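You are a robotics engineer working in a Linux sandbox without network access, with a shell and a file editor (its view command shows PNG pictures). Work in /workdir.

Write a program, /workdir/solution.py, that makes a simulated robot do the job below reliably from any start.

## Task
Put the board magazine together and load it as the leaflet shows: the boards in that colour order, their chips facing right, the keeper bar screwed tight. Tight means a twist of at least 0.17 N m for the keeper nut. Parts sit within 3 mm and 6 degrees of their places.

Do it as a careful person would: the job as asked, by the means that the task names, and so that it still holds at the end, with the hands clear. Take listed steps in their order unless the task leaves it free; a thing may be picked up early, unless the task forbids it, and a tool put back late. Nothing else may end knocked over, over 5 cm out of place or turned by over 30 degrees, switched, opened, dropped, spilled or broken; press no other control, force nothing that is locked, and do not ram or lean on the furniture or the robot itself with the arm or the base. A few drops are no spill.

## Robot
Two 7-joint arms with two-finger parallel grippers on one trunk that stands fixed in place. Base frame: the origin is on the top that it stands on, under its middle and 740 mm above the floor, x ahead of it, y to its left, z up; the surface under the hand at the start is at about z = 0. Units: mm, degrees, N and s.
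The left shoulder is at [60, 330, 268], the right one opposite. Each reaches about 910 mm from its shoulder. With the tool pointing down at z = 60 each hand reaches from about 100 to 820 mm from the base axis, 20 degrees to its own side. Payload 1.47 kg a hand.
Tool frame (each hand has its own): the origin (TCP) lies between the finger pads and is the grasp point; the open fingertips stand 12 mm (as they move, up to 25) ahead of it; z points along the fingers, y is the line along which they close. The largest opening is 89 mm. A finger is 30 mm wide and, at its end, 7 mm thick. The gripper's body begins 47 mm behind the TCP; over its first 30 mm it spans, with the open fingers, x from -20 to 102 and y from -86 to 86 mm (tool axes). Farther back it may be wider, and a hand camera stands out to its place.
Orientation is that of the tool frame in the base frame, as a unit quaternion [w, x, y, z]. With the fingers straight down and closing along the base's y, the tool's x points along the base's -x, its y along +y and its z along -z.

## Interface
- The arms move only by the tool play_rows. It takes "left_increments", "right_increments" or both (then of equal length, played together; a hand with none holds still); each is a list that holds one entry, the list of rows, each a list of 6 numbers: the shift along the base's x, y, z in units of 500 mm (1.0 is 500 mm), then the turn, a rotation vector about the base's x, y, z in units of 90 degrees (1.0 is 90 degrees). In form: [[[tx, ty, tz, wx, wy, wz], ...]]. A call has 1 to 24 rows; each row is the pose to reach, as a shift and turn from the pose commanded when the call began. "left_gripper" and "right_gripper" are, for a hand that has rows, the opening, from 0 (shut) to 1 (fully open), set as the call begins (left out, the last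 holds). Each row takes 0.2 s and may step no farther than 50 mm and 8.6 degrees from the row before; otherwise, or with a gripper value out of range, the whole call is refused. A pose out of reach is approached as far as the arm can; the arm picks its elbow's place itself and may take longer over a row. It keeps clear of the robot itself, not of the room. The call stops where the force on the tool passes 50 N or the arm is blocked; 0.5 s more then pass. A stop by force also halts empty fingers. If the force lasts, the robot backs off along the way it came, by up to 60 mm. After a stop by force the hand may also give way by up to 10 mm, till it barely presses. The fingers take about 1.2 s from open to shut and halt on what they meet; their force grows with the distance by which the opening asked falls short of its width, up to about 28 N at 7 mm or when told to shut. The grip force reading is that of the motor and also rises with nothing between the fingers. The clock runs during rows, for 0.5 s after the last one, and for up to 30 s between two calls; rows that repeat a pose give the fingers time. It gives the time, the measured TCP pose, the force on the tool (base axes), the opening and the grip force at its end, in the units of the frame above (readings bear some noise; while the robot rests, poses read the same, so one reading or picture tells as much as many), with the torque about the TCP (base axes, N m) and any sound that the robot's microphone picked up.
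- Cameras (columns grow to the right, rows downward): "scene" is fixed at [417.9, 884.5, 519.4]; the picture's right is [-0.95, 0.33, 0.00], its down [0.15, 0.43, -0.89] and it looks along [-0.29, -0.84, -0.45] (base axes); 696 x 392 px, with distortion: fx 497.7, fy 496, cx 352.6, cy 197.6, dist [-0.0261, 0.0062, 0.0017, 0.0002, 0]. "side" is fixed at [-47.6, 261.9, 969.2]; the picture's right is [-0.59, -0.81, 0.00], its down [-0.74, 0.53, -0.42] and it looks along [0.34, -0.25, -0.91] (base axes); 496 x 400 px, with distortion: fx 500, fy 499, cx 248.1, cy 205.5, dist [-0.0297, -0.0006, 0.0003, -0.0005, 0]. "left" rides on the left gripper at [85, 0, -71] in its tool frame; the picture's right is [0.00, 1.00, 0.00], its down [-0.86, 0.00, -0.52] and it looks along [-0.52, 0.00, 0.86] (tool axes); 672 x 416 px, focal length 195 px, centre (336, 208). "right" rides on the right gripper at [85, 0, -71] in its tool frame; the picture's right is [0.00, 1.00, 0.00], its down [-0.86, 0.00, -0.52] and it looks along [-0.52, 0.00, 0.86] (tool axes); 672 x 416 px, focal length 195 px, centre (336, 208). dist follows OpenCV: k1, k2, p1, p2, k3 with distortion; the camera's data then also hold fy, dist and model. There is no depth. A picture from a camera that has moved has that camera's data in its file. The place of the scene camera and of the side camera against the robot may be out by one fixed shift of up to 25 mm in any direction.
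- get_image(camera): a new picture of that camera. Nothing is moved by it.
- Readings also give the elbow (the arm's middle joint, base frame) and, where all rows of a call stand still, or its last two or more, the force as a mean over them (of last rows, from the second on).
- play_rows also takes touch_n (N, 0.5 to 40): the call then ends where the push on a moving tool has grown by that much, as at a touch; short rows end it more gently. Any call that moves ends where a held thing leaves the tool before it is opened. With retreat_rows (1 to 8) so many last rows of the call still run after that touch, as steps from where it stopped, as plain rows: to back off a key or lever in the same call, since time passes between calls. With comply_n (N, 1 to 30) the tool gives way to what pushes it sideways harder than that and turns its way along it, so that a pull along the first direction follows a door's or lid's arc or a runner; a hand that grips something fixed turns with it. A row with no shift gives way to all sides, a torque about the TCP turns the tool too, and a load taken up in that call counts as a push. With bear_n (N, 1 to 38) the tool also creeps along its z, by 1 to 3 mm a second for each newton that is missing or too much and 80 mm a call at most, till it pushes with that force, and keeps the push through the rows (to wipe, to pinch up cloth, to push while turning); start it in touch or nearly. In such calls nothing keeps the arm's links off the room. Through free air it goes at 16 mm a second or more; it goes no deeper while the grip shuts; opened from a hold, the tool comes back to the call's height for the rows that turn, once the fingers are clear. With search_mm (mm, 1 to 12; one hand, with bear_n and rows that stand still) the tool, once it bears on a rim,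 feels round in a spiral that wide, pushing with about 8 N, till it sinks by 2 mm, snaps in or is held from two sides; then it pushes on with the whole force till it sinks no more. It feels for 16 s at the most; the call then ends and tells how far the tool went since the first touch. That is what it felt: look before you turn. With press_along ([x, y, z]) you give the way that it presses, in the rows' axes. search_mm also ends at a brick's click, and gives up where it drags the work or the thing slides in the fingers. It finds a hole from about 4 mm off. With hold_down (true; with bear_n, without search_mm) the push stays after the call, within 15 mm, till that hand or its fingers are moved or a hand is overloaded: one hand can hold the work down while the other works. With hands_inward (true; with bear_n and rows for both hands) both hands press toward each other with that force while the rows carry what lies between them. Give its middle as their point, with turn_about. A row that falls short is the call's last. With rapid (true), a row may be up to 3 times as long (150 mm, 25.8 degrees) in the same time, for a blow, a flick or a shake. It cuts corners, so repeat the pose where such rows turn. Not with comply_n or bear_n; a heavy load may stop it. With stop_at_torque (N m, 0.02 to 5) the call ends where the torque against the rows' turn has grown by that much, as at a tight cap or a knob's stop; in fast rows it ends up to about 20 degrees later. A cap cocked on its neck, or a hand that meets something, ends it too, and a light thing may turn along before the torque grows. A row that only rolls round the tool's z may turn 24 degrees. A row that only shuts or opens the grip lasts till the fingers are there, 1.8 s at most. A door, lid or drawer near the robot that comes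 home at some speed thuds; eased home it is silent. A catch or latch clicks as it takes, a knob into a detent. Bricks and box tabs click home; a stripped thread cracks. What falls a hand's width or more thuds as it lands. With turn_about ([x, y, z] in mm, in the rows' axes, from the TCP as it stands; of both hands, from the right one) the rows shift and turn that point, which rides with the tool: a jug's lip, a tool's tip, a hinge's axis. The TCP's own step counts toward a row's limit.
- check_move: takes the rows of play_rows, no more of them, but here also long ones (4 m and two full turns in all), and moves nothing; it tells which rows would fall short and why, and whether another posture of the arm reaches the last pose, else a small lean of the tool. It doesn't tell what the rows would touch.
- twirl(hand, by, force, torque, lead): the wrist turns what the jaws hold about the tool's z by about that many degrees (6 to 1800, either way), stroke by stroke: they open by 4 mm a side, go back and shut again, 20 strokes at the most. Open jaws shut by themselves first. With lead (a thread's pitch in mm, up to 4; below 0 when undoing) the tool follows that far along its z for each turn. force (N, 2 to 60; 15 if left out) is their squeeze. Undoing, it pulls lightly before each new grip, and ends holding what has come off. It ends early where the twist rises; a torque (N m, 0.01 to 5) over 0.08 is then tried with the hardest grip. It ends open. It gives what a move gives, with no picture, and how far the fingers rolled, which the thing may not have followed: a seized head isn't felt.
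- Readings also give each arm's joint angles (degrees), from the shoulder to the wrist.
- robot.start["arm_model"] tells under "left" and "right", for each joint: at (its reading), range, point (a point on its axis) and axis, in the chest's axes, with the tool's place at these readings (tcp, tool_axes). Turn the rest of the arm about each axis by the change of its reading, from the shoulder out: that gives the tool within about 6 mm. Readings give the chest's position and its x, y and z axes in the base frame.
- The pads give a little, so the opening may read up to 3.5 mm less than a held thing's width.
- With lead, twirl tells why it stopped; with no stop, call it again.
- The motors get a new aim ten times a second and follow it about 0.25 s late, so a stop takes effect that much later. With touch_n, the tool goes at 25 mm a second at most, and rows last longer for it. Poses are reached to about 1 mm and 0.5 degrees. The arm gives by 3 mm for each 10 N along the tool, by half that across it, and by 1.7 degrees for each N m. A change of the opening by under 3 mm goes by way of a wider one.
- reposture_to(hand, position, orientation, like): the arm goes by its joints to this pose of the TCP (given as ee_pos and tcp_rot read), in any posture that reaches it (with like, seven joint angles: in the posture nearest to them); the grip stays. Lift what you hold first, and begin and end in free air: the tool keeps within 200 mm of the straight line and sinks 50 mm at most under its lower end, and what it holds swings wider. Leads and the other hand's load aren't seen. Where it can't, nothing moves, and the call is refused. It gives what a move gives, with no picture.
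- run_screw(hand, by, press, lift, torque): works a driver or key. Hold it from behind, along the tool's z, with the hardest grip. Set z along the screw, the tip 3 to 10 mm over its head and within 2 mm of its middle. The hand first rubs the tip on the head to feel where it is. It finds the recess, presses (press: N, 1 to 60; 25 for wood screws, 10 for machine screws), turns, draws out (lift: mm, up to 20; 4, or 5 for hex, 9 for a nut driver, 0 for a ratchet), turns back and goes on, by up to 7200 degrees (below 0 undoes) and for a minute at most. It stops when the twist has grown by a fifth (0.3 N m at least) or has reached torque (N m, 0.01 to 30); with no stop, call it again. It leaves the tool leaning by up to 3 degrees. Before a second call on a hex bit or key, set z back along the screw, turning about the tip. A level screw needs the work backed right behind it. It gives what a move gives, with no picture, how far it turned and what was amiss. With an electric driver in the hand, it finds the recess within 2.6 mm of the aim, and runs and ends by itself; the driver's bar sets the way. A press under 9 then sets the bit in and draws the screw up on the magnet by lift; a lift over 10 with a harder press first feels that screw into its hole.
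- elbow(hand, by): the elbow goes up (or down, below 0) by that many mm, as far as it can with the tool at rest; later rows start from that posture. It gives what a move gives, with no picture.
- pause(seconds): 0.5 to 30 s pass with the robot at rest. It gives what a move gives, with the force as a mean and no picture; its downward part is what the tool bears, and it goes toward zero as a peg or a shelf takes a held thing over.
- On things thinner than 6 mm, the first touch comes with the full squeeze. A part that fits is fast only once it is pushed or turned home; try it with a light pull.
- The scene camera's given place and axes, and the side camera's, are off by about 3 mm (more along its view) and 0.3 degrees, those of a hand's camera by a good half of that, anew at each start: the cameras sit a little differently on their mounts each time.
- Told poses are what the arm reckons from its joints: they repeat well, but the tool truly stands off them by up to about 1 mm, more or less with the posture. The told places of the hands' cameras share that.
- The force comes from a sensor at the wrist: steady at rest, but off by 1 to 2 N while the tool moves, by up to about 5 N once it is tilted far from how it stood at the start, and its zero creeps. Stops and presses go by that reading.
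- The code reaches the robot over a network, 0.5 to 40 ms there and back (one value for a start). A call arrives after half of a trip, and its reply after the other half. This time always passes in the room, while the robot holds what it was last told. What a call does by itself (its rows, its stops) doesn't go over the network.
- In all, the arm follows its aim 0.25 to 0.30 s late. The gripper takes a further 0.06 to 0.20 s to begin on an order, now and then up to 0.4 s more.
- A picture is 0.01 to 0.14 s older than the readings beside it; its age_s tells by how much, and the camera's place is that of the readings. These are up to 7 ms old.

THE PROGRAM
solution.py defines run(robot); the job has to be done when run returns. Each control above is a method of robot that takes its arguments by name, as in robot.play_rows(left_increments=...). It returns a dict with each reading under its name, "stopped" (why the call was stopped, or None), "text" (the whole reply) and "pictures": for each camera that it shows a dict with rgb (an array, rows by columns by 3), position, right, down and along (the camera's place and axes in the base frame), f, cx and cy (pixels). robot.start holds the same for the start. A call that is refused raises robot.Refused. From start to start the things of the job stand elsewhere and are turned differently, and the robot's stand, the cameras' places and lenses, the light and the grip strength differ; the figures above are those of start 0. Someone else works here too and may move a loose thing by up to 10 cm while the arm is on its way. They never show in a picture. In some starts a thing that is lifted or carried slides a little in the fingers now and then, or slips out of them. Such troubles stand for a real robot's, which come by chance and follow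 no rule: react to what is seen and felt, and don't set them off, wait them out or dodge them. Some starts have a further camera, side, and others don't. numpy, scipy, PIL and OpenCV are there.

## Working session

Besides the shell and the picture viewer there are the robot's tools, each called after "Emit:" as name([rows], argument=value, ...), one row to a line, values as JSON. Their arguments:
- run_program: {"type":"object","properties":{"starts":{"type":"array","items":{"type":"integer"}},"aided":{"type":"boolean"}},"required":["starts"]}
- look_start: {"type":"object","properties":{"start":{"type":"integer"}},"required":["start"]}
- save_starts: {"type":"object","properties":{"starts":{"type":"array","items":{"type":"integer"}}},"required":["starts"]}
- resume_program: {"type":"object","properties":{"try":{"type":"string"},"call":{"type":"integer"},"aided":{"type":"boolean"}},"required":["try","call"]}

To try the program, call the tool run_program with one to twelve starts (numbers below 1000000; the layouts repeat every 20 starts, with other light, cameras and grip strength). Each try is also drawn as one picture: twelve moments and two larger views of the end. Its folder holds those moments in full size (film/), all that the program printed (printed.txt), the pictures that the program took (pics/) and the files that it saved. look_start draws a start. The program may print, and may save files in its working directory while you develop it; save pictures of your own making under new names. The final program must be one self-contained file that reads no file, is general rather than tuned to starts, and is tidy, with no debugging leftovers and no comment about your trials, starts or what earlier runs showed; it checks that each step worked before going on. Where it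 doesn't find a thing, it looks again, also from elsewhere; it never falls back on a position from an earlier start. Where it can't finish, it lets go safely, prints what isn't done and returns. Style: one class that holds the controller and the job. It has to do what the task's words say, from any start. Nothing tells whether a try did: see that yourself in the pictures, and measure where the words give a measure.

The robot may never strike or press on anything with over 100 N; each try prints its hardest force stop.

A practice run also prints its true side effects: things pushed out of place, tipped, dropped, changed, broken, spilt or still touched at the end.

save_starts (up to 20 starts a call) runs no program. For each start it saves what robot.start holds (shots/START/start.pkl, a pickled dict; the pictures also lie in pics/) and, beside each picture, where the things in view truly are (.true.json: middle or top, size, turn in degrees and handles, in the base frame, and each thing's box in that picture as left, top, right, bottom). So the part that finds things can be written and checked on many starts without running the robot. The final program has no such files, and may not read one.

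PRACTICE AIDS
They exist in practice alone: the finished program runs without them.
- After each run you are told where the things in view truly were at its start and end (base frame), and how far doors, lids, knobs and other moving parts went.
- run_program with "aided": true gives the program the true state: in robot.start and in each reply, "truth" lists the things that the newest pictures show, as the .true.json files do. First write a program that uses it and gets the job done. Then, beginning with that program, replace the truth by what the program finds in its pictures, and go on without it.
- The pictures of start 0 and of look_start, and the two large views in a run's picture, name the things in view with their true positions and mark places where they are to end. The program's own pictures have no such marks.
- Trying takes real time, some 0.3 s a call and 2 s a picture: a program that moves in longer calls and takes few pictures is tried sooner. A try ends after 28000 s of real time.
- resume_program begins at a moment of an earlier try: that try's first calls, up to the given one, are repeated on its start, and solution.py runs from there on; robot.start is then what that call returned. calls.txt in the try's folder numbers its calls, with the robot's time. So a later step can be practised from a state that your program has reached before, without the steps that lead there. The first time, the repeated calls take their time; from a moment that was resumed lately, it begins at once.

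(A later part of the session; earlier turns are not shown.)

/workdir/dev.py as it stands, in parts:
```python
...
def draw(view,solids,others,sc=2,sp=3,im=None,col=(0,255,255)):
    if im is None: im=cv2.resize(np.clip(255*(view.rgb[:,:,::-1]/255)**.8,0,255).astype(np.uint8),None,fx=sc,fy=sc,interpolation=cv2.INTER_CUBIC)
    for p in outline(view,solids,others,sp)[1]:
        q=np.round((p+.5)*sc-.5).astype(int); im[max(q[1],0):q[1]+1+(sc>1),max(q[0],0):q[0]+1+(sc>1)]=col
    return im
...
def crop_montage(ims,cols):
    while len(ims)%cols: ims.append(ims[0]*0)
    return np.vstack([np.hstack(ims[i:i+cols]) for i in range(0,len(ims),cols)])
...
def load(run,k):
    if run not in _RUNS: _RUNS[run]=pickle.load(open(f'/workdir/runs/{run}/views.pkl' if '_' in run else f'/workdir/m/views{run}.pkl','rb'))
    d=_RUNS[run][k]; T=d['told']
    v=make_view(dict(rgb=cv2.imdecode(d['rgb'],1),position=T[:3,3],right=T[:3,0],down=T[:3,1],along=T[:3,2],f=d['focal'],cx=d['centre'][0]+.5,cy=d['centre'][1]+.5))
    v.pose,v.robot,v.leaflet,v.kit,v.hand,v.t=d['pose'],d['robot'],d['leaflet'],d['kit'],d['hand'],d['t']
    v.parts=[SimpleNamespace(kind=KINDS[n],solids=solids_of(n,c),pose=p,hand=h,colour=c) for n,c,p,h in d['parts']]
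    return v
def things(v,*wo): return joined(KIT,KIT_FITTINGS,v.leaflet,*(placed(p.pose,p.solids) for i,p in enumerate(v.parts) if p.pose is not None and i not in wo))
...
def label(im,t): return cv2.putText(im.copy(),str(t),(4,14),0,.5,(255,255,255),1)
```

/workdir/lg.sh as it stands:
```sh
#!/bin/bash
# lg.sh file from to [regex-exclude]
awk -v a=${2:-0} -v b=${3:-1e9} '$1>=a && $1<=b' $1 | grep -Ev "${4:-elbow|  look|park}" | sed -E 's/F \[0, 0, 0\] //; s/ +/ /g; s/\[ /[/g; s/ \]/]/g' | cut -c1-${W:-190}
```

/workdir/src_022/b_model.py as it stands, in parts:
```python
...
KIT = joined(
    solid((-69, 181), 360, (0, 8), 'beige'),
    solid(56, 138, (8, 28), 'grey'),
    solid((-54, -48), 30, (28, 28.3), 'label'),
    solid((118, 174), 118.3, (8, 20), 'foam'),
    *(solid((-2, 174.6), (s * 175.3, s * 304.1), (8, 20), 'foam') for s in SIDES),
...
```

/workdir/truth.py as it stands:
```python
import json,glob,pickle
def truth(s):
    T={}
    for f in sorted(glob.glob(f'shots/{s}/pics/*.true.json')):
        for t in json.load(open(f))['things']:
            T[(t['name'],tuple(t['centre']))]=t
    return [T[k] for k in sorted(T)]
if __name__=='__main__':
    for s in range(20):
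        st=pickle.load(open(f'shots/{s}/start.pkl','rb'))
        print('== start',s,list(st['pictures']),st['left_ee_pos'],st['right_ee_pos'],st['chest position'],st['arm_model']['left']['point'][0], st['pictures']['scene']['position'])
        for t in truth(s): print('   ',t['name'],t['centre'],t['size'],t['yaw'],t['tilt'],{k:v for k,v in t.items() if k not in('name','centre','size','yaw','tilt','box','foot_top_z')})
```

View /workdir/runs/022_start136/film.png

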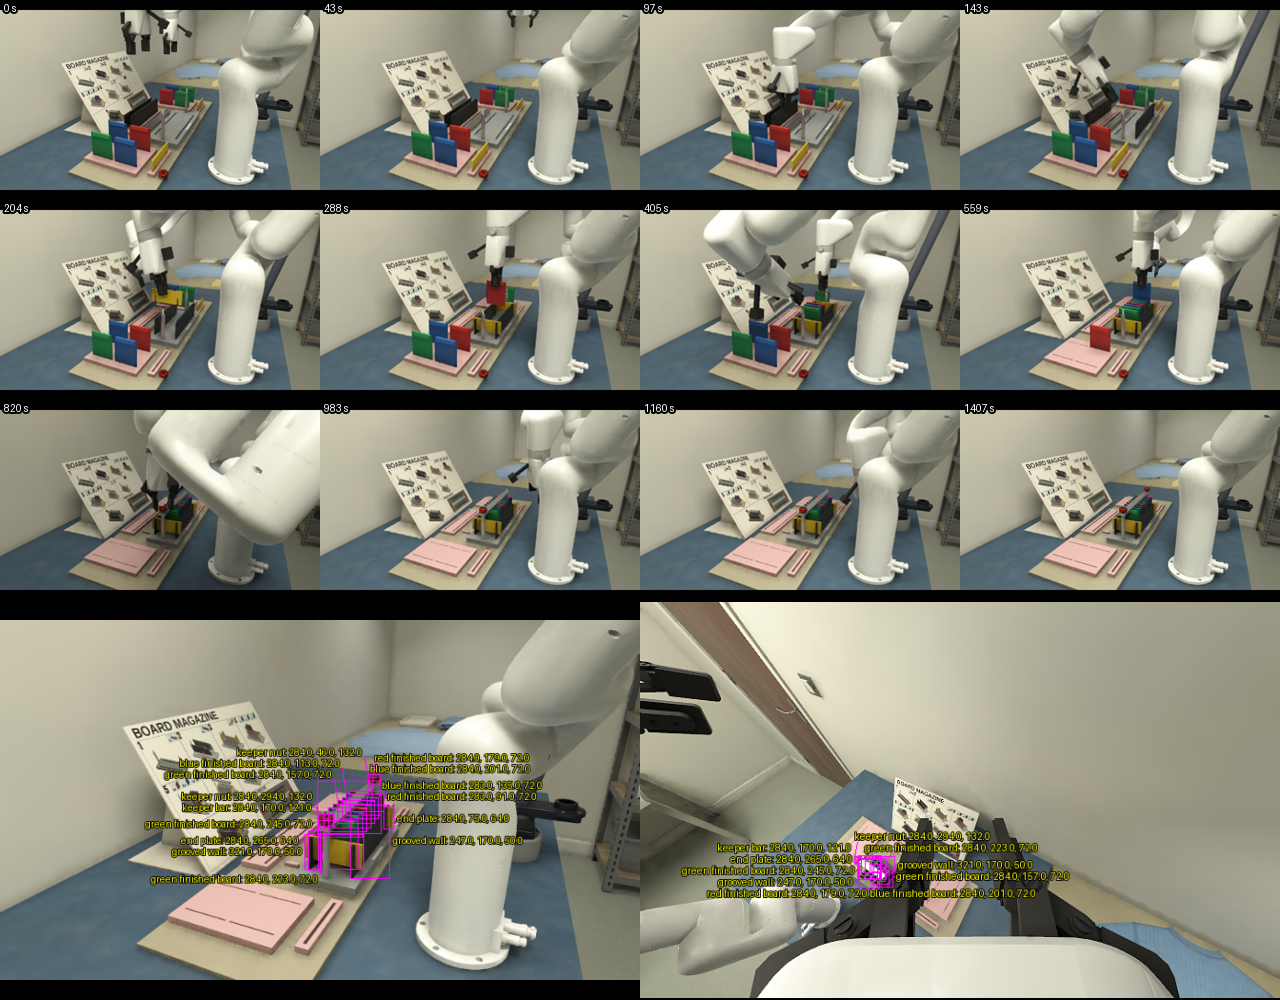

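```bash
cd /workdir && X="park|  fit"; echo 121; W=330 ./lg.sh runs/022_start121/log.txt 1003 1035 "$X"; echo 127; W=330 ./lg.sh runs/022_start127/log.txt 955 1000 "$X"; echo 133; W=330 ./lg.sh runs/022_start133/log.txt 955 990 "$X"; echo 125; W=300 ./lg.sh runs/022_start125/log.txt 945 975 "$X"
```

```text
121
 1008.8 107 l play_ [-86.2 -350.2 264.5] F [0.4, 0.7, -1.0] op 41.6 [73, 7, 7, 107, 4, 52, -28] 
 1013.7 107 l play_ [-83.1 -367.7 262.9] F [0.6, 1.1, -1.1] op 41.6 [89, 21, -11, 85, 4, 74, 109] 
 1015.5 107 l play_ [-82.5 -367.6 116.6] F [0.6, 0.8, -1.2] op 41.6 [89, 29, -10, 97, 6, 55, 121] 
 1015.5 107 !! move the left arm did not get there: it fell short goal [-82.1 -368. 88. 167.2 66.7 0.] at [-82.5 -367.6 116.6 -167. -66.7 -0.] [89. 29. -10. 97. 6. 55. 121.] [30. -35. -0. 78. 0. 72. -0.] t: 1015.5 left_ee_pos: [152.3, -247.2, 117.2] left_tcp_rot: [-0.001, 0.928, 0.372, 0.0] left_contact_force: [0.6, 0.8, -1.2] l
 1015.5 116 take nut13 left cost 6.8 op 42 w 24 tip [-6.7 -3.9 -4.9] z [-2.3 -1.2 -9.7] x [8.5 4.6 -2.6]
 1027.2 116 l play_ [-69.4 -361.6 87.3] F [0.1, 0.9, -1.2] op 41.6 [76, 28, 0, 104, 21, 45, 89] 
 1027.2 116 look 118 l True [19.8 -313.2 136.1] kit [233.01 120.91 -1.47 0.07 0.12 0.12]
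 1027.2 117 likeliest 1 1 [-82. -367.9 10.2 0. 0.1 -1.5] lean 0 0.86 502
 1029.4 117 l play_ [-78.7 -366.8 46.6] F [0.3, 0.6, -1.3] op 41.6 [78, 33, -2, 104, 24, 41, 88] 
 1031.3 117 l play_ {'touch_n': 6} [-82.6 -368.2 29.6] F [0.5, 0.2, -1.0] op 41.6 [78, 35, -1, 104, 24, 39, 87] 
 1032.6 117 l play_ [-82.5 -368.2 30.] F [0.4, 0.7, -0.2] op 24.4 [78, 35, -1, 104, 24, 39, 87] 
127
 961.4 94 r repos [93.5 -345.4 806.1] F [1.2, -0.2, 0.2] op 38.0 [29, -35, 0, 78, 1, 72, -1] 
 966.4 94 l play_ [66.4 -283.1 118.4] F [-0.6, -1.7, 1.3] op 88.8 [18, 27, 38, 108, 9, 61, 86] 
 968.8 94 l play_ [-117.6 -399.6 67.3] F [-0.5, -1.4, 1.1] op 88.8 [44, 40, 38, 100, 1, 52, 106] 
 968.8 94 !! move the left arm did not get there: it fell short goal [-130.2 -404.8 64.1 -163.9 -43.9 36.3] at [-117.6 -399.6 67.3 -163.9 -44.3 36.8] [44. 40. 38. 100. 1. 52. 106.] [29. -35. 0. 78. 1. 72. -1.] t: 968.8 left_ee_pos: [119.3, -231.0, 67.1] left_tcp_rot: [-0.054, 0.941, 0.256, -0.212] left_contact_force: [-0.5, -1.4
 968.8 94 LOCATE nut14
 970.4 94 l repos [-118.1 -399.9 67.3] F [-1.0, -1.3, 0.8] op 88.8 [74, 34, 2, 99, 28, 57, 88] 
 971.5 94 l play_ [-118. -399.7 66.9] F [-0.4, -1.3, 0.9] op 88.8 [74, 34, 2, 99, 28, 57, 88] 
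 971.5 94 !! move the left arm did not get there: it fell short goal [-130.2 -404.8 64.1 -163.9 -43.9 36.3] at [-118. -399.7 66.9 -164. -44.4 37.] [74. 34. 2. 99. 28. 57. 88.] [29. -35. 0. 78. 1. 72. -1.] t: 971.5 left_ee_pos: [118.9, -231.1, 66.7] left_tcp_rot: [-0.053, 0.941, 0.257, -0.213] left_contact_force: [-0.4, -1.3, 0.9
 971.5 94 LOCATE nut14
 980.3 94 l repos [90.8 5.7 806.8] F [-0.4, -2.0, 0.4] op 88.8 [29, -35, 0, 78, 1, 72, -1] 
 986.1 95 r play_ [-145.2 -329. 130.4] F [0.9, -0.4, -0.2] op 88.8 [47, -44, 37, 163, 19, 76, 33] 
 987.5 95 r play_ [-155. -358.7 109.7] F [1.0, -0.6, 0.0] op 88.8 [49, -44, 39, 167, 20, 77, 35] 
 989.0 95 r repos [-155.4 -358.8 109.1] F [1.0, -0.3, 0.0] op 88.8 [82, -36, 4, 168, 0, 73, 55] 
 989.0 95 look 111 r True [-84.1 -292.8 157.9] kit [234.67 169.89 0.01 -0. -0. 0.08]
 994.2 95 r play_ [-156.1 -359. 109.2] F [1.0, -0.8, -0.3] op 88.8 [107, -38, -23, 167, -14, 75, -59] 
 998.0 95 r play_ [-155.2 -358.7 109.5] F [0.5, -0.5, -0.1] op 88.8 [124, -46, -42, 167, -25, 80, -131] 
 999.6 95 r repos [-155.1 -359.1 109.4] F [0.5, -0.3, -0.5] op 88.8 [85, -36, 0, 168, -2, 73, -154] 
 999.6 95 look 112 r True [-196.8 -393.1 206.] kit [233.8 169.91 -0.28 0.02 -0.01 0.04]
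133
 959.6 85 l play_ [120.2 -289.9 242.5] F [-0.1, 0.8, 0.5] op 88.8 [37, 31, 30, 74, -11, 86, 75] 
 962.8 85 l play_ [-20.4 -417.1 69.8] F [-0.2, 0.4, 0.7] op 88.8 [56, 48, 29, 79, -25, 59, 90] 
 964.1 85 l repos [-20.3 -417.3 70.3] F [-0.1, 0.7, 0.5] op 88.8 [76, 44, 0, 80, 0, 56, 76] 
 964.1 85 look 114 l True [65.9 -417. 146.5] kit [231.92 123.03 -1.47 0.06 0.01 0.17]
 967.5 85 l play_ [-34.4 -419. 63.3] F [0.2, 0.5, 0.5] op 88.8 [63, 37, 15, 99, -3, 32, 27] 
 967.5 85 !! move the left arm did not get there: it fell short goal [-20.6 -392. 63.7 113.4 -113.4 25.1] at [-34.4 -419. 63.3 150.1 -69.4 3.9] [63. 37. 15. 99. -3. 32. 27.] [31. -35. -0. 78. -1. 72. 1.] t: 967.5 left_ee_pos: [198.8, -296.1, 61.4] left_tcp_rot: [0.126, 0.901, -0.415, 0.023] left_contact_force: [0.2, 0.5, 0.5] le
 967.5 85 LOCATE nut14
 971.2 85 l play_ [-21.3 -371. 109.8] F [0.1, 0.3, 0.3] op 88.8 [66, 21, 9, 121, 13, 14, 62] 
 971.2 85 look 115 l True [64.6 -336.3 177.2] kit [232.18 121.37 -2.01 0.13 0.15 0.05]
 975.9 85 l play_ [-20.5 -391.9 64.] F [0.1, 0.2, 0.5] op 88.8 [51, 33, 24, 115, -17, 11, -6] 
 977.5 85 l repos [-20.6 -392.2 64.3] F [0.2, 0.3, 0.3] op 88.8 [73, 30, 3, 114, 23, 12, -36] 
 977.5 86 look 116 l True [-22.6 -440.4 164.8] kit [233.86 122.12 -0.15 0.02 0.02 0.08]
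 982.9 86 l play_ [-21.5 -418.2 261.6] F [0.0, 0.4, 0.7] op 88.8 [69, 36, 11, 62, -6, 82, -124] 
 984.8 86 l play_ [-20.5 -416.8 119.2] F [-0.1, 0.5, 0.9] op 88.8 [69, 40, 10, 78, -7, 62, -130] 
 984.8 86 look 117 l True [-96.4 -372.5 192.6] kit [233.33 121.43 0.87 0.07 -0.02 0.2]
 984.8 88 likeliest 3 12 [42. -413.8 9.2 -5. -3.5 -95.8] lean 5 0.79 1457
 984.8 88 likeliest 3 12 [42.1 -413.8 9. -6. -8. 130.6] lean 8 0.75 1446
 984.8 90 likeliest 3 18 [41.9 -413.7 9.7 -0. 0. -0.1] lean 0 0.77 1475
 984.8 90 likeliest 3 18 [41.4 -413.8 11. 24.3 -49.6 -119.8] lean 45 0.53 1429
125
 949.4 83 l play_ [-246.9 -197.7 68.3] F [0.2, 0.6, 0.3] op 88.8 [62, 15, 31, 130, -12, 37, -113] 
 951.4 83 l play_ [-246.3 -197.9 69.] F [0.1, 0.4, 0.1] op 88.8 [58, 15, 35, 130, -15, 38, -137] 
 952.8 83 l repos [-246.4 -197.7 68.9] F [0.2, 0.5, 0.2] op 88.8 [89, 13, 4, 130, -1, 37, -146] 
 952.8 84 look 114 l True [-289.3 -125.6 139.8] kit [284.12 69.33 -0.36 0.04 0.03 0.02]
 952.8 86 likeliest 3 10 [-246.1 -195.8 8.8 2.2 -16.7 104.4] lean 15 0.57 1908
 952.8 86 likeliest 3 10 [-246. -195.6 8.3 10.7 1.5 26.9] lean 11 0.57 1897
 952.8 87 likeliest 3 18 [-246.3 -195.9 9.7 -0.1 -0. -3.1] lean 0 0.5 1935
 952.8 87 likeliest 3 18 [-246.5 -195.7 10.7 41.8 -19.9 -48.1] lean 45 0.47 1691
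 952.8 87 locate gave None [-246.3 -195.9 9.7 -0.1 -0. -3.1]
 952.8 96 take nut14 left cost 3.9 op 42 w 24 tip [0. 0. -7.] z [0. -0. -10.] x [2.1 -9.8 0.]
 952.8 102 noroute left from [-246.6 -198.5 70.1] to [-246.3 -195.9 87.6] [89. 13. 4. 130. -1. 37. -146.] room 30 piece 17 vs robot [-258.7 -341.9 267.3] 12.4 | [93. 10. -0. 130. 0. 40. 15.] room 30 piece 0 vs beige [56. 0. 4.] 20 |
 952.8 108 noroute left from [-246.6 -198.5 70.1] to [-246.3 -195.9 87.6] [89. 13. 4. 130. -1. 37. -146.] room 30 piece 17 vs robot [-258.7 -341.9 267.3] 12.4 | [93. 10. -0. 130. 0. 40. 15.] room 30 piece 0 vs beige [56. 0. 4.] 20 |
 952.8 108 !! travel the left hand has no free way
 952.8 120 take nut14 left cost 5.9 op 42 w 24 tip [0. 0. -7.] z [0. -0. -10.] x [2.1 -9.8 0.]
 952.8 130 noroute left from [-246.6 -198.5 70.1] to [-246.3 -195.9 87.6] [89. 13. 4. 130. -1. 37. -146.] room 30 piece 17 vs robot [-258.7 -341.9 267.3] 12.4 | [93. 10. -0. 130. 0. 40. 15.] room 30 piece 0 vs beige [56. 0. 4.] 20 |
 952.8 139 noroute left from [-246.6 -198.5 70.1] to [-246.3 -195.9 87.6] [89. 13. 4. 130. -1. 37. -146.] room 30 piece 17 vs robot [-258.7 -341.9 267.3] 12.4 | [93. 10. -0. 130. 0. 40. 15.] room 30 piece 0 vs beige [56. 0. 4.] 20 |
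 952.8 139 !! travel the left hand has no free way
 952.8 621 DRAG nut14 right 9.0 way [-17.3 10. 0.] tool [-254.6 -195.9 41.] [3.4 0. -9.4] [9.4 -0. 3.4]
```

```bash
cd /workdir && X="park"; echo 136; W=200 ./lg.sh runs/022_start136/log.txt 955 1085 "$X"; echo 123; W=330 ./lg.sh runs/022_start123/log.txt 565 590 "$X"
```

```text
136
 962.2 90 r repos [36.5 -275.7 804.1] F [-0.8, 0.4, -0.4] op 88.4 [29, -35, 0, 78, 0, 72, 0] 
 963.5 90 l repos [2.5 193.8 208.9] F [-0.9, -0.4, -0.4] op 37.1 [8, -53, 0, 160, 1, 72, -77] 
 967.8 90 l play_ [-150. -137.1 69.5] F [0.3, 1.0, -0.4] op 25.8 [46, 36, 27, 104, 2, 89, -63] 
 969.0 90 l repos [-149.6 -137. 69.6] F [-0.2, 1.1, -0.3] op 25.8 [68, 33, 1, 103, 13, 91, -73] 
 969.0 90 fit register 1 0.61 moved [0.2 -0.1 0.6 0.3 0. -1.3] at [0.2 -0.1 0.6 0.3 0. -1.3]
 969.0 90 look 119 l True [-175.3 -241.8 117.7] kit [286.09 101.57 0.63 0.34 0.02 0.26]
 969.0 91 likeliest 1 1 [-191.8 -83.8 9.3 -95.8 -90.6 -5.5] lean 132 0.0 -665
 969.0 91 !! take the keeper nut is not where it was
 969.0 91 LOCATE nut14
 976.8 91 l play_ [40. 79.1 805.] F [-0.9, 0.0, -3.1] op 25.8 [45, -35, -3, 78, -12, 73, 7] 
 977.9 91 l repos [39.6 79. 805.2] F [-1.0, -0.2, -1.8] op 25.8 [30, -35, 0, 78, 0, 72, 0] 
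 983.0 91 r play_ [-133.3 -6.2 140.4] F [-0.7, 0.4, -0.7] op 88.4 [46, 10, 34, 119, -8, 66, 53] 
 984.7 91 r play_ [-191.2 -58.4 63.5] F [-0.8, 0.5, -0.7] op 88.4 [52, 18, 35, 125, -13, 65, 65] 
 986.1 91 r repos [-191.2 -58. 63.9] F [-0.7, 0.3, -0.6] op 88.4 [84, 15, 2, 125, -3, 64, 57] 
 986.1 91 fit register 1 0.18 moved [0.1 0.8 -0.8 0.1 -0.1 -0.6] at [0.1 0.8 -0.8 0.1 -0.1 -0.6]
 986.1 91 fit register 1 0.19 moved [1.3 4.8 -0.6 0. -0.1 -1.] at [1.3 4.8 -0.6 0. -0.1 -1.]
 986.1 91 look 120 r False [-116.2 11.4 111.5] kit [284.19 101.98 3.31 0.19 0.04 1.08]
 991.5 91 r play_ [-191.7 -46.2 139.1] F [-0.6, 0.4, -0.4] op 88.4 [73, 10, 13, 119, -4, 77, -63] 
 995.4 91 r play_ [-191.5 -37.6 108.3] F [-0.6, 0.2, -0.6] op 88.4 [70, 14, 18, 118, -6, 73, -150] 
 995.4 91 fit register 1 0.29 moved [-0.2 -0.1 -0.4 0.2 -0.1 -0.8] at [-0.2 -0.1 -0.4 0.2 -0.1 -0.8]
 995.4 92 fit register 1 0.23 moved [3.9 6.3 0. 0.1 -0.1 -2.2] at [3.9 6.3 0. 0.1 -0.1 -2.2]
 995.4 93 look 121 r True [-233.1 -145.9 211.1] kit [284.21 169.34 -0.3 0.25 -0.15 0.18]
 1001.9 93 r play_ [-166. -83.7 63.2] F [-0.9, 0.6, -0.7] op 88.4 [64, 13, 8, 132, 30, 47, -101] 
 1001.9 93 fit register 1 0.58 moved [1.2 2.3 -0.7 0. -0. -0.2] at [1.2 2.3 -0.7 0. -0. -0.2]
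 1001.9 93 look 122 r True [-205.4 -44.3 160.9] kit [285.42 171.63 -0.68 0.01 -0.02 0.02]
 1001.9 95 likeliest 3 10 [-192.5 -82.8 16. 29.7 -22.3 -71.3] lean 35 0.53 390
 1001.9 95 likeliest 3 10 [-192.6 -83. 16.2 -117.1 87.9 -29.8] lean 142 0.44 386
 1001.9 97 likeliest 3 18 [-191.7 -81.9 11.6 45. -0.9 -2.1] lean 45 0.4 334
 1001.9 97 likeliest 3 18 [-191.8 -82. 11.6 43.4 -14.5 -35.1] lean 45 0.35 303
 1001.9 97 locate gave None [-192.5 -82.8 16. 29.7 -22.3 -71.3]
 1001.9 105 take nut14 right cost 4.7 op 42 w 24 tip [0. 0. -7.] z [-1. -2.2 -9.7] x [8.7 4.5 -1.9]
 1018.7 105 r play_ [-179.8 -67.7 86.1] F [-0.7, 0.5, -0.6] op 42.5 [85, 15, -4, 122, 11, 57, 25] 
 1020.7 105 r play_ [-180.3 -62.6 92.8] F [-0.7, 0.4, -0.5] op 42.5 [88, 16, -6, 120, 7, 59, 50] 
 1020.7 105 look 123 r True [-97.7 -5. 146.2] kit [285.91 169.14 -0.07 0.2 -0.11 -0.08]
 1020.7 105 likeliest 1 1 [-190.2 -80.4 16. 29.6 -22.3 -71.5] lean 35 0.43 326
 1022.8 105 r play_ [-181.6 -69.9 52.1] F [-0.6, 0.4, -0.3] op 42.5 [88, 18, -6, 124, 7, 52, 49] 
 1025.0 105 r play_ {'touch_n': 6} [-184.1 -73.9 34.4] F [-1.0, 0.6, -0.3] op 42.5 [88, 20, -5, 125, 8, 49, 49] 
 1026.8 105 r play_ [-183.9 -71.3 37.6] F [-0.6, 2.5, 4.8] op 0.0 [88, 20, -5, 125, 8, 49, 49] 
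 1028.5 105 r play_ [-183.7 -71.3 37.9] F [-0.9, 0.5, -0.6] op 42.2 [88, 20, -5, 125, 8, 49, 49] 
 1030.3 105 !! take the fingers did not get hold of the keeper nut
 1030.3 105 LOCATE nut14
 1033.6 105 r play_ [-190.3 -80.1 75.9] F [-0.9, 0.5, -0.6] op 88.4 [90, 6, -4, 139, 1, 35, 54] 
 1033.6 105 fit register 1 0.57 moved [-0.3 -0.4 -1.2 0. -0. 0.1] at [-0.3 -0.4 -1.2 0. -0. 0.1]
 1033.6 105 look 124 r True [-115.4 -36.6 149.5] kit [285.57 168.73 -1.19 0.04 -0.01 0.03]
 1038.8 106 r play_ [-190.2 -79.9 100.1] F [-0.7, 0.1, -0.5] op 88.4 [82, 2, 3, 138, 0, 40, -72] 
 1042.5 106 r play_ [-190. -80.8 75.8] F [-0.9, 0.2, -0.2] op 88.4 [86, 6, 0, 139, 0, 36, -155] 
 1042.5 106 fit register 1 0.67 moved [-0.7 2.2 -0.3 -0. -0.1 -0.] at [-0.7 2.2 -0.3 -0. -0.1 -0.]
 1042.5 106 look 125 r True [-232.4 -158. 148.2] kit [284.83 170.93 -0.28 -0.02 -0.05 0.03]
 1047.8 106 r play_ [-190. -81.1 75.6] F [-0.8, 0.2, -0.4] op 88.4 [84, 6, 2, 138, -1, 36, -34] 
 1048.8 106 r play_ [-190.3 -80.6 75.1] F [-0.8, 0.4, -0.5] op 88.4 [84, 6, 2, 138, -1, 36, -34] 
 1048.8 106 fit register 1 0.52 moved [0.9 -0.3 -0.8 -0. -0. -0.1] at [0.9 -0.3 -0.8 -0. -0. -0.1]
 1048.8 106 look 126 r True [-242.3 -3. 152.9] kit [292.93 165.14 -4.63 -0.08 -0.21 -0.61]
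 1048.8 108 likeliest 3 8 [-192.5 -87.5 9.8 5. 0.3 55.3] lean 5 0.67 1427
 1048.8 108 likeliest 3 8 [-192.4 -87.4 9.9 -4.4 -3.4 -25.8] lean 6 0.63 1416
 1048.8 110 likeliest 3 18 [-192.4 -87.6 9.9 0. 0. 1.8] lean 0 0.64 1417
 1048.8 110 likeliest 3 18 [-192. -86.9 10.8 34.7 35.8 86.7] lean 45 0.48 1301
 1048.8 110 locate gave None [-192.4 -87.6 9.9 0. 0. 1.8]
 1048.8 499 DRAG nut14 left 4.9 way [34.6 20. 0.] tool [-187.6 -87.4 38.3] [0. -0. -10.] [-7.1 7.1 -0.]
123
 567.0 65 r play_ [-9.6 179.4 217.7] F [-0.7, -0.3, 0.0] op 88.8 [44, 15, 31, 104, -9, 58, 76] 
 568.5 65 r play_ [-53.6 174.1 155.4] F [-0.6, -0.2, 0.2] op 88.8 [51, 20, 29, 106, -11, 57, 85] 
 569.8 65 r repos [-53.9 173.5 155.5] F [-0.8, -0.4, 0.1] op 88.8 [75, 18, 2, 107, -1, 56, 78] 
 569.8 65 look 75 r True [33.7 175.6 224.9] kit [234.14 20.61 1. -0.04 -0.06 -0.08]
 575.2 65 r play_ [-52.9 175.6 186.6] F [-0.6, -0.7, -0.1] op 88.8 [60, 16, 20, 104, -6, 61, -45] 
 576.2 65 r play_ [-52.4 175.6 187.8] F [-0.7, -0.4, 0.2] op 88.8 [59, 16, 20, 104, -6, 61, -51] 
 576.2 65 !! move the right arm did not get there: it fell short goal [-53.4 174.1 215.1 -90. 155.9 0.] at [-52.4 175.6 187.8 -72.6 -164.6 0.5] [59. 16. 20. 104. -6. 61. -51.] [30. -35. 0. 78. 0. 72. 0.] t: 576.2 left_ee_pos: [326.1, 176.3, 806.9] left_tcp_rot: [0.139, 0.815, -0.217, 0.518] left_contact_force: [0.4, -0.3, 0.3] l
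 576.2 65 LOCATE board6
 581.3 66 r play_ [-53.2 173.8 155.1] F [-0.7, -0.2, 0.1] op 88.8 [74, 17, 3, 107, -1, 56, 78] 
 582.5 66 r play_ [-53.1 173.9 155.3] F [-0.8, -0.4, 0.0] op 88.8 [74, 17, 3, 107, -1, 56, 78] 
 582.5 66 look 76 r True [32.8 174.7 225.5] kit [234.14 20.5 0.78 -0.02 -0.07 -0.11]
```

```bash
cd /workdir && grep -n " look " runs/022_start136/log.txt | tail -32 | sed -E 's/ +/ /g' | cut -c1-130 | head -18; echo; python3 - <<'E'
import re,glob
for f in sorted(glob.glob('runs/0[12][62]_start*/log.txt')):
    L=[(l.split()[0],re.search(r'look (\d+) (\w) (\w+)',l).groups(),[float(x) for x in re.search(r'kit \[(.*)\]',l).group(1).split()]) for l in open(f) if re.search(r' look \d',l)]
    import numpy as np
    K=np.array([l[2] for l in L]); m=np.median(K,0); d=np.abs(K-m)
    bad=[(L[i][1],(K[i]-m).round(1).tolist()) for i in range(6,len(L)) if d[i,:3].max()>4 or L[i][1][2]=='False']
    print(f[5:18],len(L),bad)
E
```

```text
490: 735.3 83 look 109 l True [ 87.8 74. 229.8] kit [285.03 170.73 -0.05 0.05 -0.14 0.14]
491: 735.3 83 look 110 r True [238.1 -43.1 197.7] kit [284.17 169.63 -0.69 0.13 -0.02 0.15]
504: 742.3 84 look 111 l True [ 98.7 69.6 274. ] kit [284.89 171.18 0.06 0.04 -0.14 0.12]
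505: 742.3 84 look 112 r True [238. -43.4 197.8] kit [284.12 169.62 -0.71 0.09 0.01 0.19]
512: 752.7 84 look 113 l True [ 88.8 124.4 295.7] kit [285.21 171.04 0.2 0.01 -0.18 0.17]
520: 925.7 84 look 114 l True [ 6.8 38.3 289.7] kit [285.95 170.47 0.3 -0.02 -0.08 0.27]
521: 925.7 85 look 115 r True [ 52.9 -163.2 184.7] kit [283.68 168.89 0.7 -0.05 -0.07 0.02]
530: 934.6 85 look 116 r True [-118.7 -40. 144.6] kit [285.33 169.16 -0.84 0.03 0. 0.07]
533: 944.0 85 look 117 r True [-233.1 -161.1 140.8] kit [284.88 170.78 0.12 -0.1 0.03 -0.24]
539: 950.0 86 look 118 r True [-202.7 34.4 158.3] kit [284.19 101.98 3.31 0.19 0.04 1.08]
552: 969.0 90 look 119 l True [-175.3 -241.8 117.7] kit [286.09 101.57 0.63 0.34 0.02 0.26]
564: 986.1 91 look 120 r False [-116.2 11.4 111.5] kit [284.19 101.98 3.31 0.19 0.04 1.08]
570: 995.4 93 look 121 r True [-233.1 -145.9 211.1] kit [284.21 169.34 -0.3 0.25 -0.15 0.18]
573: 1001.9 93 look 122 r True [-205.4 -44.3 160.9] kit [285.42 171.63 -0.68 0.01 -0.02 0.02]
582: 1020.7 105 look 123 r True [-97.7 -5. 146.2] kit [285.91 169.14 -0.07 0.2 -0.11 -0.08]
592: 1033.6 105 look 124 r True [-115.4 -36.6 149.5] kit [285.57 168.73 -1.19 0.04 -0.01 0.03]
596: 1042.5 106 look 125 r True [-232.4 -158. 148.2] kit [284.83 170.93 -0.28 -0.02 -0.05 0.03]
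600: 1048.8 106 look 126 r True [-242.3 -3. 152.9] kit [292.93 165.14 -4.63 -0.08 -0.21 -0.61]

012_start0/lo 0 []
016_start60/l 144 [(('71', 'r', 'True'), [1.4, 4.3, -0.2, -0.2, -0.0, -0.1]), (('73', 'r', 'True'), [1.5, 4.4, -0.2, -0.2, -0.0, -0.1]), (('82', 'l', 'False'), [-0.5, -0.6, 0.1, -0.2, -0.0, -0.0])]
016_start62/l 136 []
016_start64/l 136 []
016_start66/l 158 []
016_start69/l 130 []
016_start72/l 126 []
016_start74/l 143 [(('55', 'r', 'False'), [1.2, 2.0, -1.0, -0.1, 0.0, -0.2])]
016_start75/l 126 []
022_start121/ 128 [(('102', 'l', 'False'), [-0.1, 0.2, -0.0, 0.0, 0.0, 0.2])]
022_start123/ 142 [(('83', 'r', 'False'), [1.3, 0.8, -2.8, 0.2, 0.1, -0.1]), (('131', 'r', 'True'), [-0.4, -4.3, -1.7, 0.3, 0.1, -0.2]), (('132', 'r', 'True'), [-1.0, -4.7, -2.1, 0.3, 0.0, -0.0])]
022_start125/ 129 [(('112', 'l', 'False'), [0.0, -1.7, -0.1, -0.2, -0.0, 0.0]), (('113', 'l', 'False'), [0.0, -1.7, -0.1, -0.2, -0.0, 0.0]), (('115', 'r', 'False'), [0.9, 0.2, 0.5, -0.1, -0.2, 0.1]), (('117', 'l', 'False'), [0.3, 0.6, -0.8, 0.1, 0.0, 0.0]), (('119', 'l', 'False'), [0.0, -0.3, -1.3, 0.1, 0.0, 0.0])]
022_start127/ 124 []
022_start128/ 126 []
022_start130/ 125 []
022_start131/ 124 []
022_start133/ 131 []
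022_start136/ 141 [(('118', 'r', 'True'), [-0.6, -68.2, 3.1, 0.1, 0.1, 1.0]), (('119', 'l', 'True'), [1.3, -68.7, 0.4, 0.2, 0.1, 0.1]), (('120', 'r', 'False'), [-0.6, -68.2, 3.1, 0.1, 0.1, 1.0]), (('126', 'r', 'True'), [8.1, -5.1, -4.9, -0.2, -0.2, -0.7])]
022_start137/ 127 [(('58', 'l', 'True'), [0.1, -5.5, 0.2, 0.1, 0.0, 0.0]), (('60', 'l', 'True'), [0.2, -5.2, 0.2, 0.1, 0.0, 0.0]), (('62', 'l', 'True'), [0.1, -5.1, 0.3, 0.1, 0.0, 0.0]), (('114', 'r', 'True'), [3.2, -3.7, -4.6, 0.1, -0.0, 0.1])]
022_start138/ 138 []
022_start139/ 134 []
numpy/_core/fromnumeric.py:3860: RuntimeWarning: Mean of empty slice.
  return _methods._mean(a, axis=axis, dtype=dtype,
numpy/_core/_methods.py:144: RuntimeWarning: invalid value encountered in scalar divide
  ret = ret.dtype.type(ret / rcount)
```

```bash
cd /workdir && cat dev.py && W=200 ./lg.sh runs/022_start136/log.txt 930 951 "park" && W=200 ./lg.sh runs/022_start137/log.txt 0 2000 "park|play_|repos|likeliest" | grep -B3 -A3 -E "look (58|60|62) " | head -40
```

```text
import pickle,sys,time,importlib.util,glob
open('/workdir/_core.py','w').write(''.join(open(f).read() for f in sorted(glob.glob('/workdir/src/[a-z]_*.py'))))
from _core import *
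np.set_printoptions(precision=2,suppress=True,linewidth=200)
from truth import truth
def start(s): return pickle.load(open(f'/workdir/shots/{s}/start.pkl','rb'))
def origin(s):
    b=[t for t in truth(s) if t['name']=='keeper bar'][0]['centre']; return np.array([b[0]-88,b[1],0.])
def tpose(p,R): return frame(p,*np.array(R).T)
def qpose(p,q): return tpose(p,Rotation.from_quat([*q[1:],q[0]]).as_matrix())
def initial():
    P=[]
    for x,y,c in [(46,-200,'green'),(46,-280,'green'),(126,-280,'blue'),(126,-200,'red'),(126,280,'green'),(46,280,'blue'),(126,200,'blue'),(46,200,'red')]:
        P.append((shift(x,y,8)@turn(x=4)@shift(z=44),board_solids(c)))
    for s in (1,-1): P.append((shift(-36,s*225,30)@turn(z=90),plate_solids()))
    P.append((shift(129.5,0,44)@turn(z=90),wall_solids())); P.append((shift(162.5,0,44)@turn(z=-90),wall_solids()))
    P.append((shift(88,0,20)@turn(z=90),bar_solids()))
    return P
def draw(view,solids,others,sc=2,sp=3,im=None,col=(0,255,255)):
    if im is None: im=cv2.resize(np.clip(255*(view.rgb[:,:,::-1]/255)**.8,0,255).astype(np.uint8),None,fx=sc,fy=sc,interpolation=cv2.INTER_CUBIC)
    for p in outline(view,solids,others,sp)[1]:
        q=np.round((p+.5)*sc-.5).astype(int); im[max(q[1],0):q[1]+1+(sc>1),max(q[0],0):q[0]+1+(sc>1)]=col
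    return im
def from_truth(t,O):
    n=t['name']; c=np.array(t['centre'])-O
    if 'wall' in n:
        T=shift(*c)@turn(z=t['yaw'])@shift(y=1.5); return T,wall_solids()
    if 'plate' in n: return shift(*c)@turn(z=t['yaw']),plate_solids()
    if 'finished board' in n:
        T=shift(*c)@turn(z=t['yaw'])@turn(x=4 if t['tilt']>=4 else 0)@shift(y=1.65); return T,board_solids(n.split()[0])
    if n=='keeper bar': return shift(*c)@turn(z=90),bar_solids()
    if n=='keeper nut': return shift(*c),nut_solids()
def crop_montage(ims,cols):
    while len(ims)%cols: ims.append(ims[0]*0)
    return np.vstack([np.hstack(ims[i:i+cols]) for i in range(0,len(ims),cols)])
KINDS={k.name:k for k in (WALL,PLATE,BOARD,BAR,NUT)}
def solids_of(name,col): return {'wall':wall_solids,'end plate':plate_solids,'keeper bar':bar_solids,'keeper nut':nut_solids}[name]() if name!='board' else board_solids(col or 'robot')
_RUNS={}
def load(run,k):
    if run not in _RUNS: _RUNS[run]=pickle.load(open(f'/workdir/runs/{run}/views.pkl' if '_' in run else f'/workdir/m/views{run}.pkl','rb'))
    d=_RUNS[run][k]; T=d['told']
    v=make_view(dict(rgb=cv2.imdecode(d['rgb'],1),position=T[:3,3],right=T[:3,0],down=T[:3,1],along=T[:3,2],f=d['focal'],cx=d['centre'][0]+.5,cy=d['centre'][1]+.5))
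    v.pose,v.robot,v.leaflet,v.kit,v.hand,v.t=d['pose'],d['robot'],d['leaflet'],d['kit'],d['hand'],d['t']
    v.parts=[SimpleNamespace(kind=KINDS[n],solids=solids_of(n,c),pose=p,hand=h,colour=c) for n,c,p,h in d['parts']]
    return v
def things(v,*wo): return joined(KIT,KIT_FITTINGS,v.leaflet,*(placed(p.pose,p.solids) for i,p in enumerate(v.parts) if p.pose is not None and i not in wo))
def crop(v,im,at,sc,w,h):
    c=((project(v,np.array(at,float))[0]+.5)*sc).astype(int); c=np.clip(c,0,im.shape[1::-1])+800; im=cv2.copyMakeBorder(im,800,800,800,800,0)
    return im[c[1]-h//2:c[1]+h//2,c[0]-w//2:c[0]+w//2]
def label(im,t): return cv2.putText(im.copy(),str(t),(4,14),0,.5,(255,255,255),1)
 931.2 85 r play_ [-170.2 -74.8 126.5] F [-0.5, 0.5, -0.3] op 88.4 [55, -1, 24, 137, 14, 42, 57] 
 933.3 85 r play_ [-191.6 -82.9 69.7] F [-0.6, 0.4, -0.2] op 88.4 [58, 7, 28, 139, -5, 35, 60] 
 934.6 85 r repos [-191.4 -83.2 70.] F [-0.7, 0.4, -0.3] op 88.4 [86, 6, 0, 140, 0, 35, 56] 
 934.6 85 fit register 1 0.6 moved [1.7 0.3 -0.8 0. 0. 0.] at [1.7 0.3 -0.8 0. 0. 0.]
 934.6 85 look 116 r True [-118.7 -40. 144.6] kit [285.33 169.16 -0.84 0.03 0. 0.07]
 939.8 85 r play_ [-192.3 -83.3 143.9] F [-0.6, 0.6, -0.5] op 88.4 [84, -3, 1, 136, 0, 47, -66] 
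 944.0 85 r play_ [-191.4 -82.6 69.3] F [-0.8, 0.5, -0.3] op 88.4 [94, 6, -9, 139, 2, 34, -156] 
 944.0 85 look 117 r True [-233.1 -161.1 140.8] kit [284.88 170.78 0.12 -0.1 0.03 -0.24]
 949.2 85 r play_ [-165.5 -83. 64.] F [-0.8, 0.0, -0.4] op 88.4 [86, 14, -14, 131, 36, 51, -104] 
 950.0 85 r play_ [-165.5 -83. 64.] F [-1.0, 0.2, -0.4] op 88.4 [86, 14, -14, 131, 36, 51, -104] 
 950.0 85 fit register 1 0.53 moved [0.5 1.1 -0.9 -0. -0. 0.2] at [0.5 1.1 -0.9 -0. -0. 0.2]
 950.0 85 fit register 1 0.46 moved [-0.1 0.8 0.7 -0. -0. 0.7] at [-0.1 0.8 0.7 -0. -0. 0.7]
 950.0 86 fit register 1 0.67 moved [4. -3.3 3.3 0.2 0. -2.9] at [4. -3.3 3.3 0.2 0. -2.9]
 950.0 86 look 118 r True [-202.7 34.4 158.3] kit [284.19 101.98 3.31 0.19 0.04 1.08]
 950.0 88 likeliest 3 12 [-191.8 -83.8 9.3 -95.8 -90.6 -5.5] lean 132 0.46 290
 950.0 88 likeliest 3 12 [-191.1 -83.7 9.8 -140.3 -7.2 63.1] lean 125 0.42 274
 950.0 89 likeliest 3 18 [-191.2 -82.1 12. 57. 85.3 85.5] lean 90 0.4 257
 950.0 89 likeliest 3 18 [-191.3 -82.8 11.8 44.2 98.4 98.7] lean 90 0.42 232
 950.0 89 locate gave None [-191.8 -83.8 9.3 -95.8 -90.6 -5.5]
 950.0 90 take nut14 left cost 96.7 op 16.5 w 12 tip [0. 0. -5.7] z [-4.6 5.9 -6.7] x [-7.6 -6.5 -0.5]
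 382.4 46 INSTALL board8 green goal [0. 77. 72. 0. 0. 0.2]
 382.4 47 take board8 right cost 3.5 op 25 w 7 tip [0. 0. 25.] z [0. 0.7 -10.] x [10. 0. 0.]
 386.7 47 look 57 r True [131.5 -198.7 232.2] kit [284.72 170.23 -0.29 -0.06 0.04 -0.04]
 420.9 48 look 58 l True [39.8 310.9 183.3] kit [284.03 164.16 0.19 0.12 -0.01 0.07]
 420.9 48 look 59 r True [84.5 79.2 275.5] kit [284.75 169.3 -0.17 -0.12 -0.11 0.02]
 420.9 48 fit <genexpr> 2 0.89 moved [-0.1 -0.3 -0.4 0. 0. -0.1] at [-0. 77.7 154.9 0.4 0. 0.1]
 420.9 48 fit <genexpr> 2 0.9 moved [-0.1 -0.3 -0.4 0. 0. -0.1] at [-0.1 77.7 154.9 0.4 0.1 0.1]
 423.5 49 look 60 l True [39.8 310.6 183.5] kit [284.08 164.39 0.2 0.11 -0.04 0.08]
 423.5 49 look 61 r True [85.3 78.8 260.4] kit [284.79 169.55 -0.25 -0.12 -0.14 0.]
 423.5 50 fit <genexpr> 2 0.84 moved [0.2 0.3 -0.5 0. 0. -0.] at [0.8 77.1 139.5 0.2 0.1 0.2]
 423.5 50 fit <genexpr> 2 0.86 moved [0.2 0.3 -0.5 0.1 -0. -0.] at [0.8 77.1 139.5 0.2 0.1 0.1]
 425.2 50 lower drop 9 hold change [-0.4 -0.1 -0.9 0.1 0.4 -0.1]
 432.1 50 lowered True [-0. -0.2 8.3 0.1 0.2 -0.]
 435.1 50 look 62 l True [39.8 310.5 183.5] kit [284.02 164.52 0.23 0.1 -0.03 0.07]
 435.1 50 look 63 r True [83.7 78.7 261.7] kit [285.07 169.33 -0.06 -0.1 -0.1 -0.02]
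 435.1 50 fit inspect 2 0.89 moved [-0.2 -0.5 -1.5 0.8 -0.8 -0.3] at [-0.2 76.5 70.5 0.8 -0.8 -0.1]
 435.1 50 HOME board8 [0. 0. 0.] 0.0
```

```bash
cd /workdir && export OMP_NUM_THREADS=1 OPENBLAS_NUM_THREADS=1 && cat > t_k.py <<'E'
from dev import *
ims=[]
for a in sys.argv[1:]:
    run,k=a.split(':'); v=load('022_start'+run,int(k)); T=things(v)
    ims.append(label(draw(v,KIT,T[len(KIT):],1,4),a))
cv2.imwrite('v/a.png',crop_montage(ims,2))
E
python3 t_k.py 136:116 136:118 136:126 137:58 137:114 123:131
```

```text
(no output)
```

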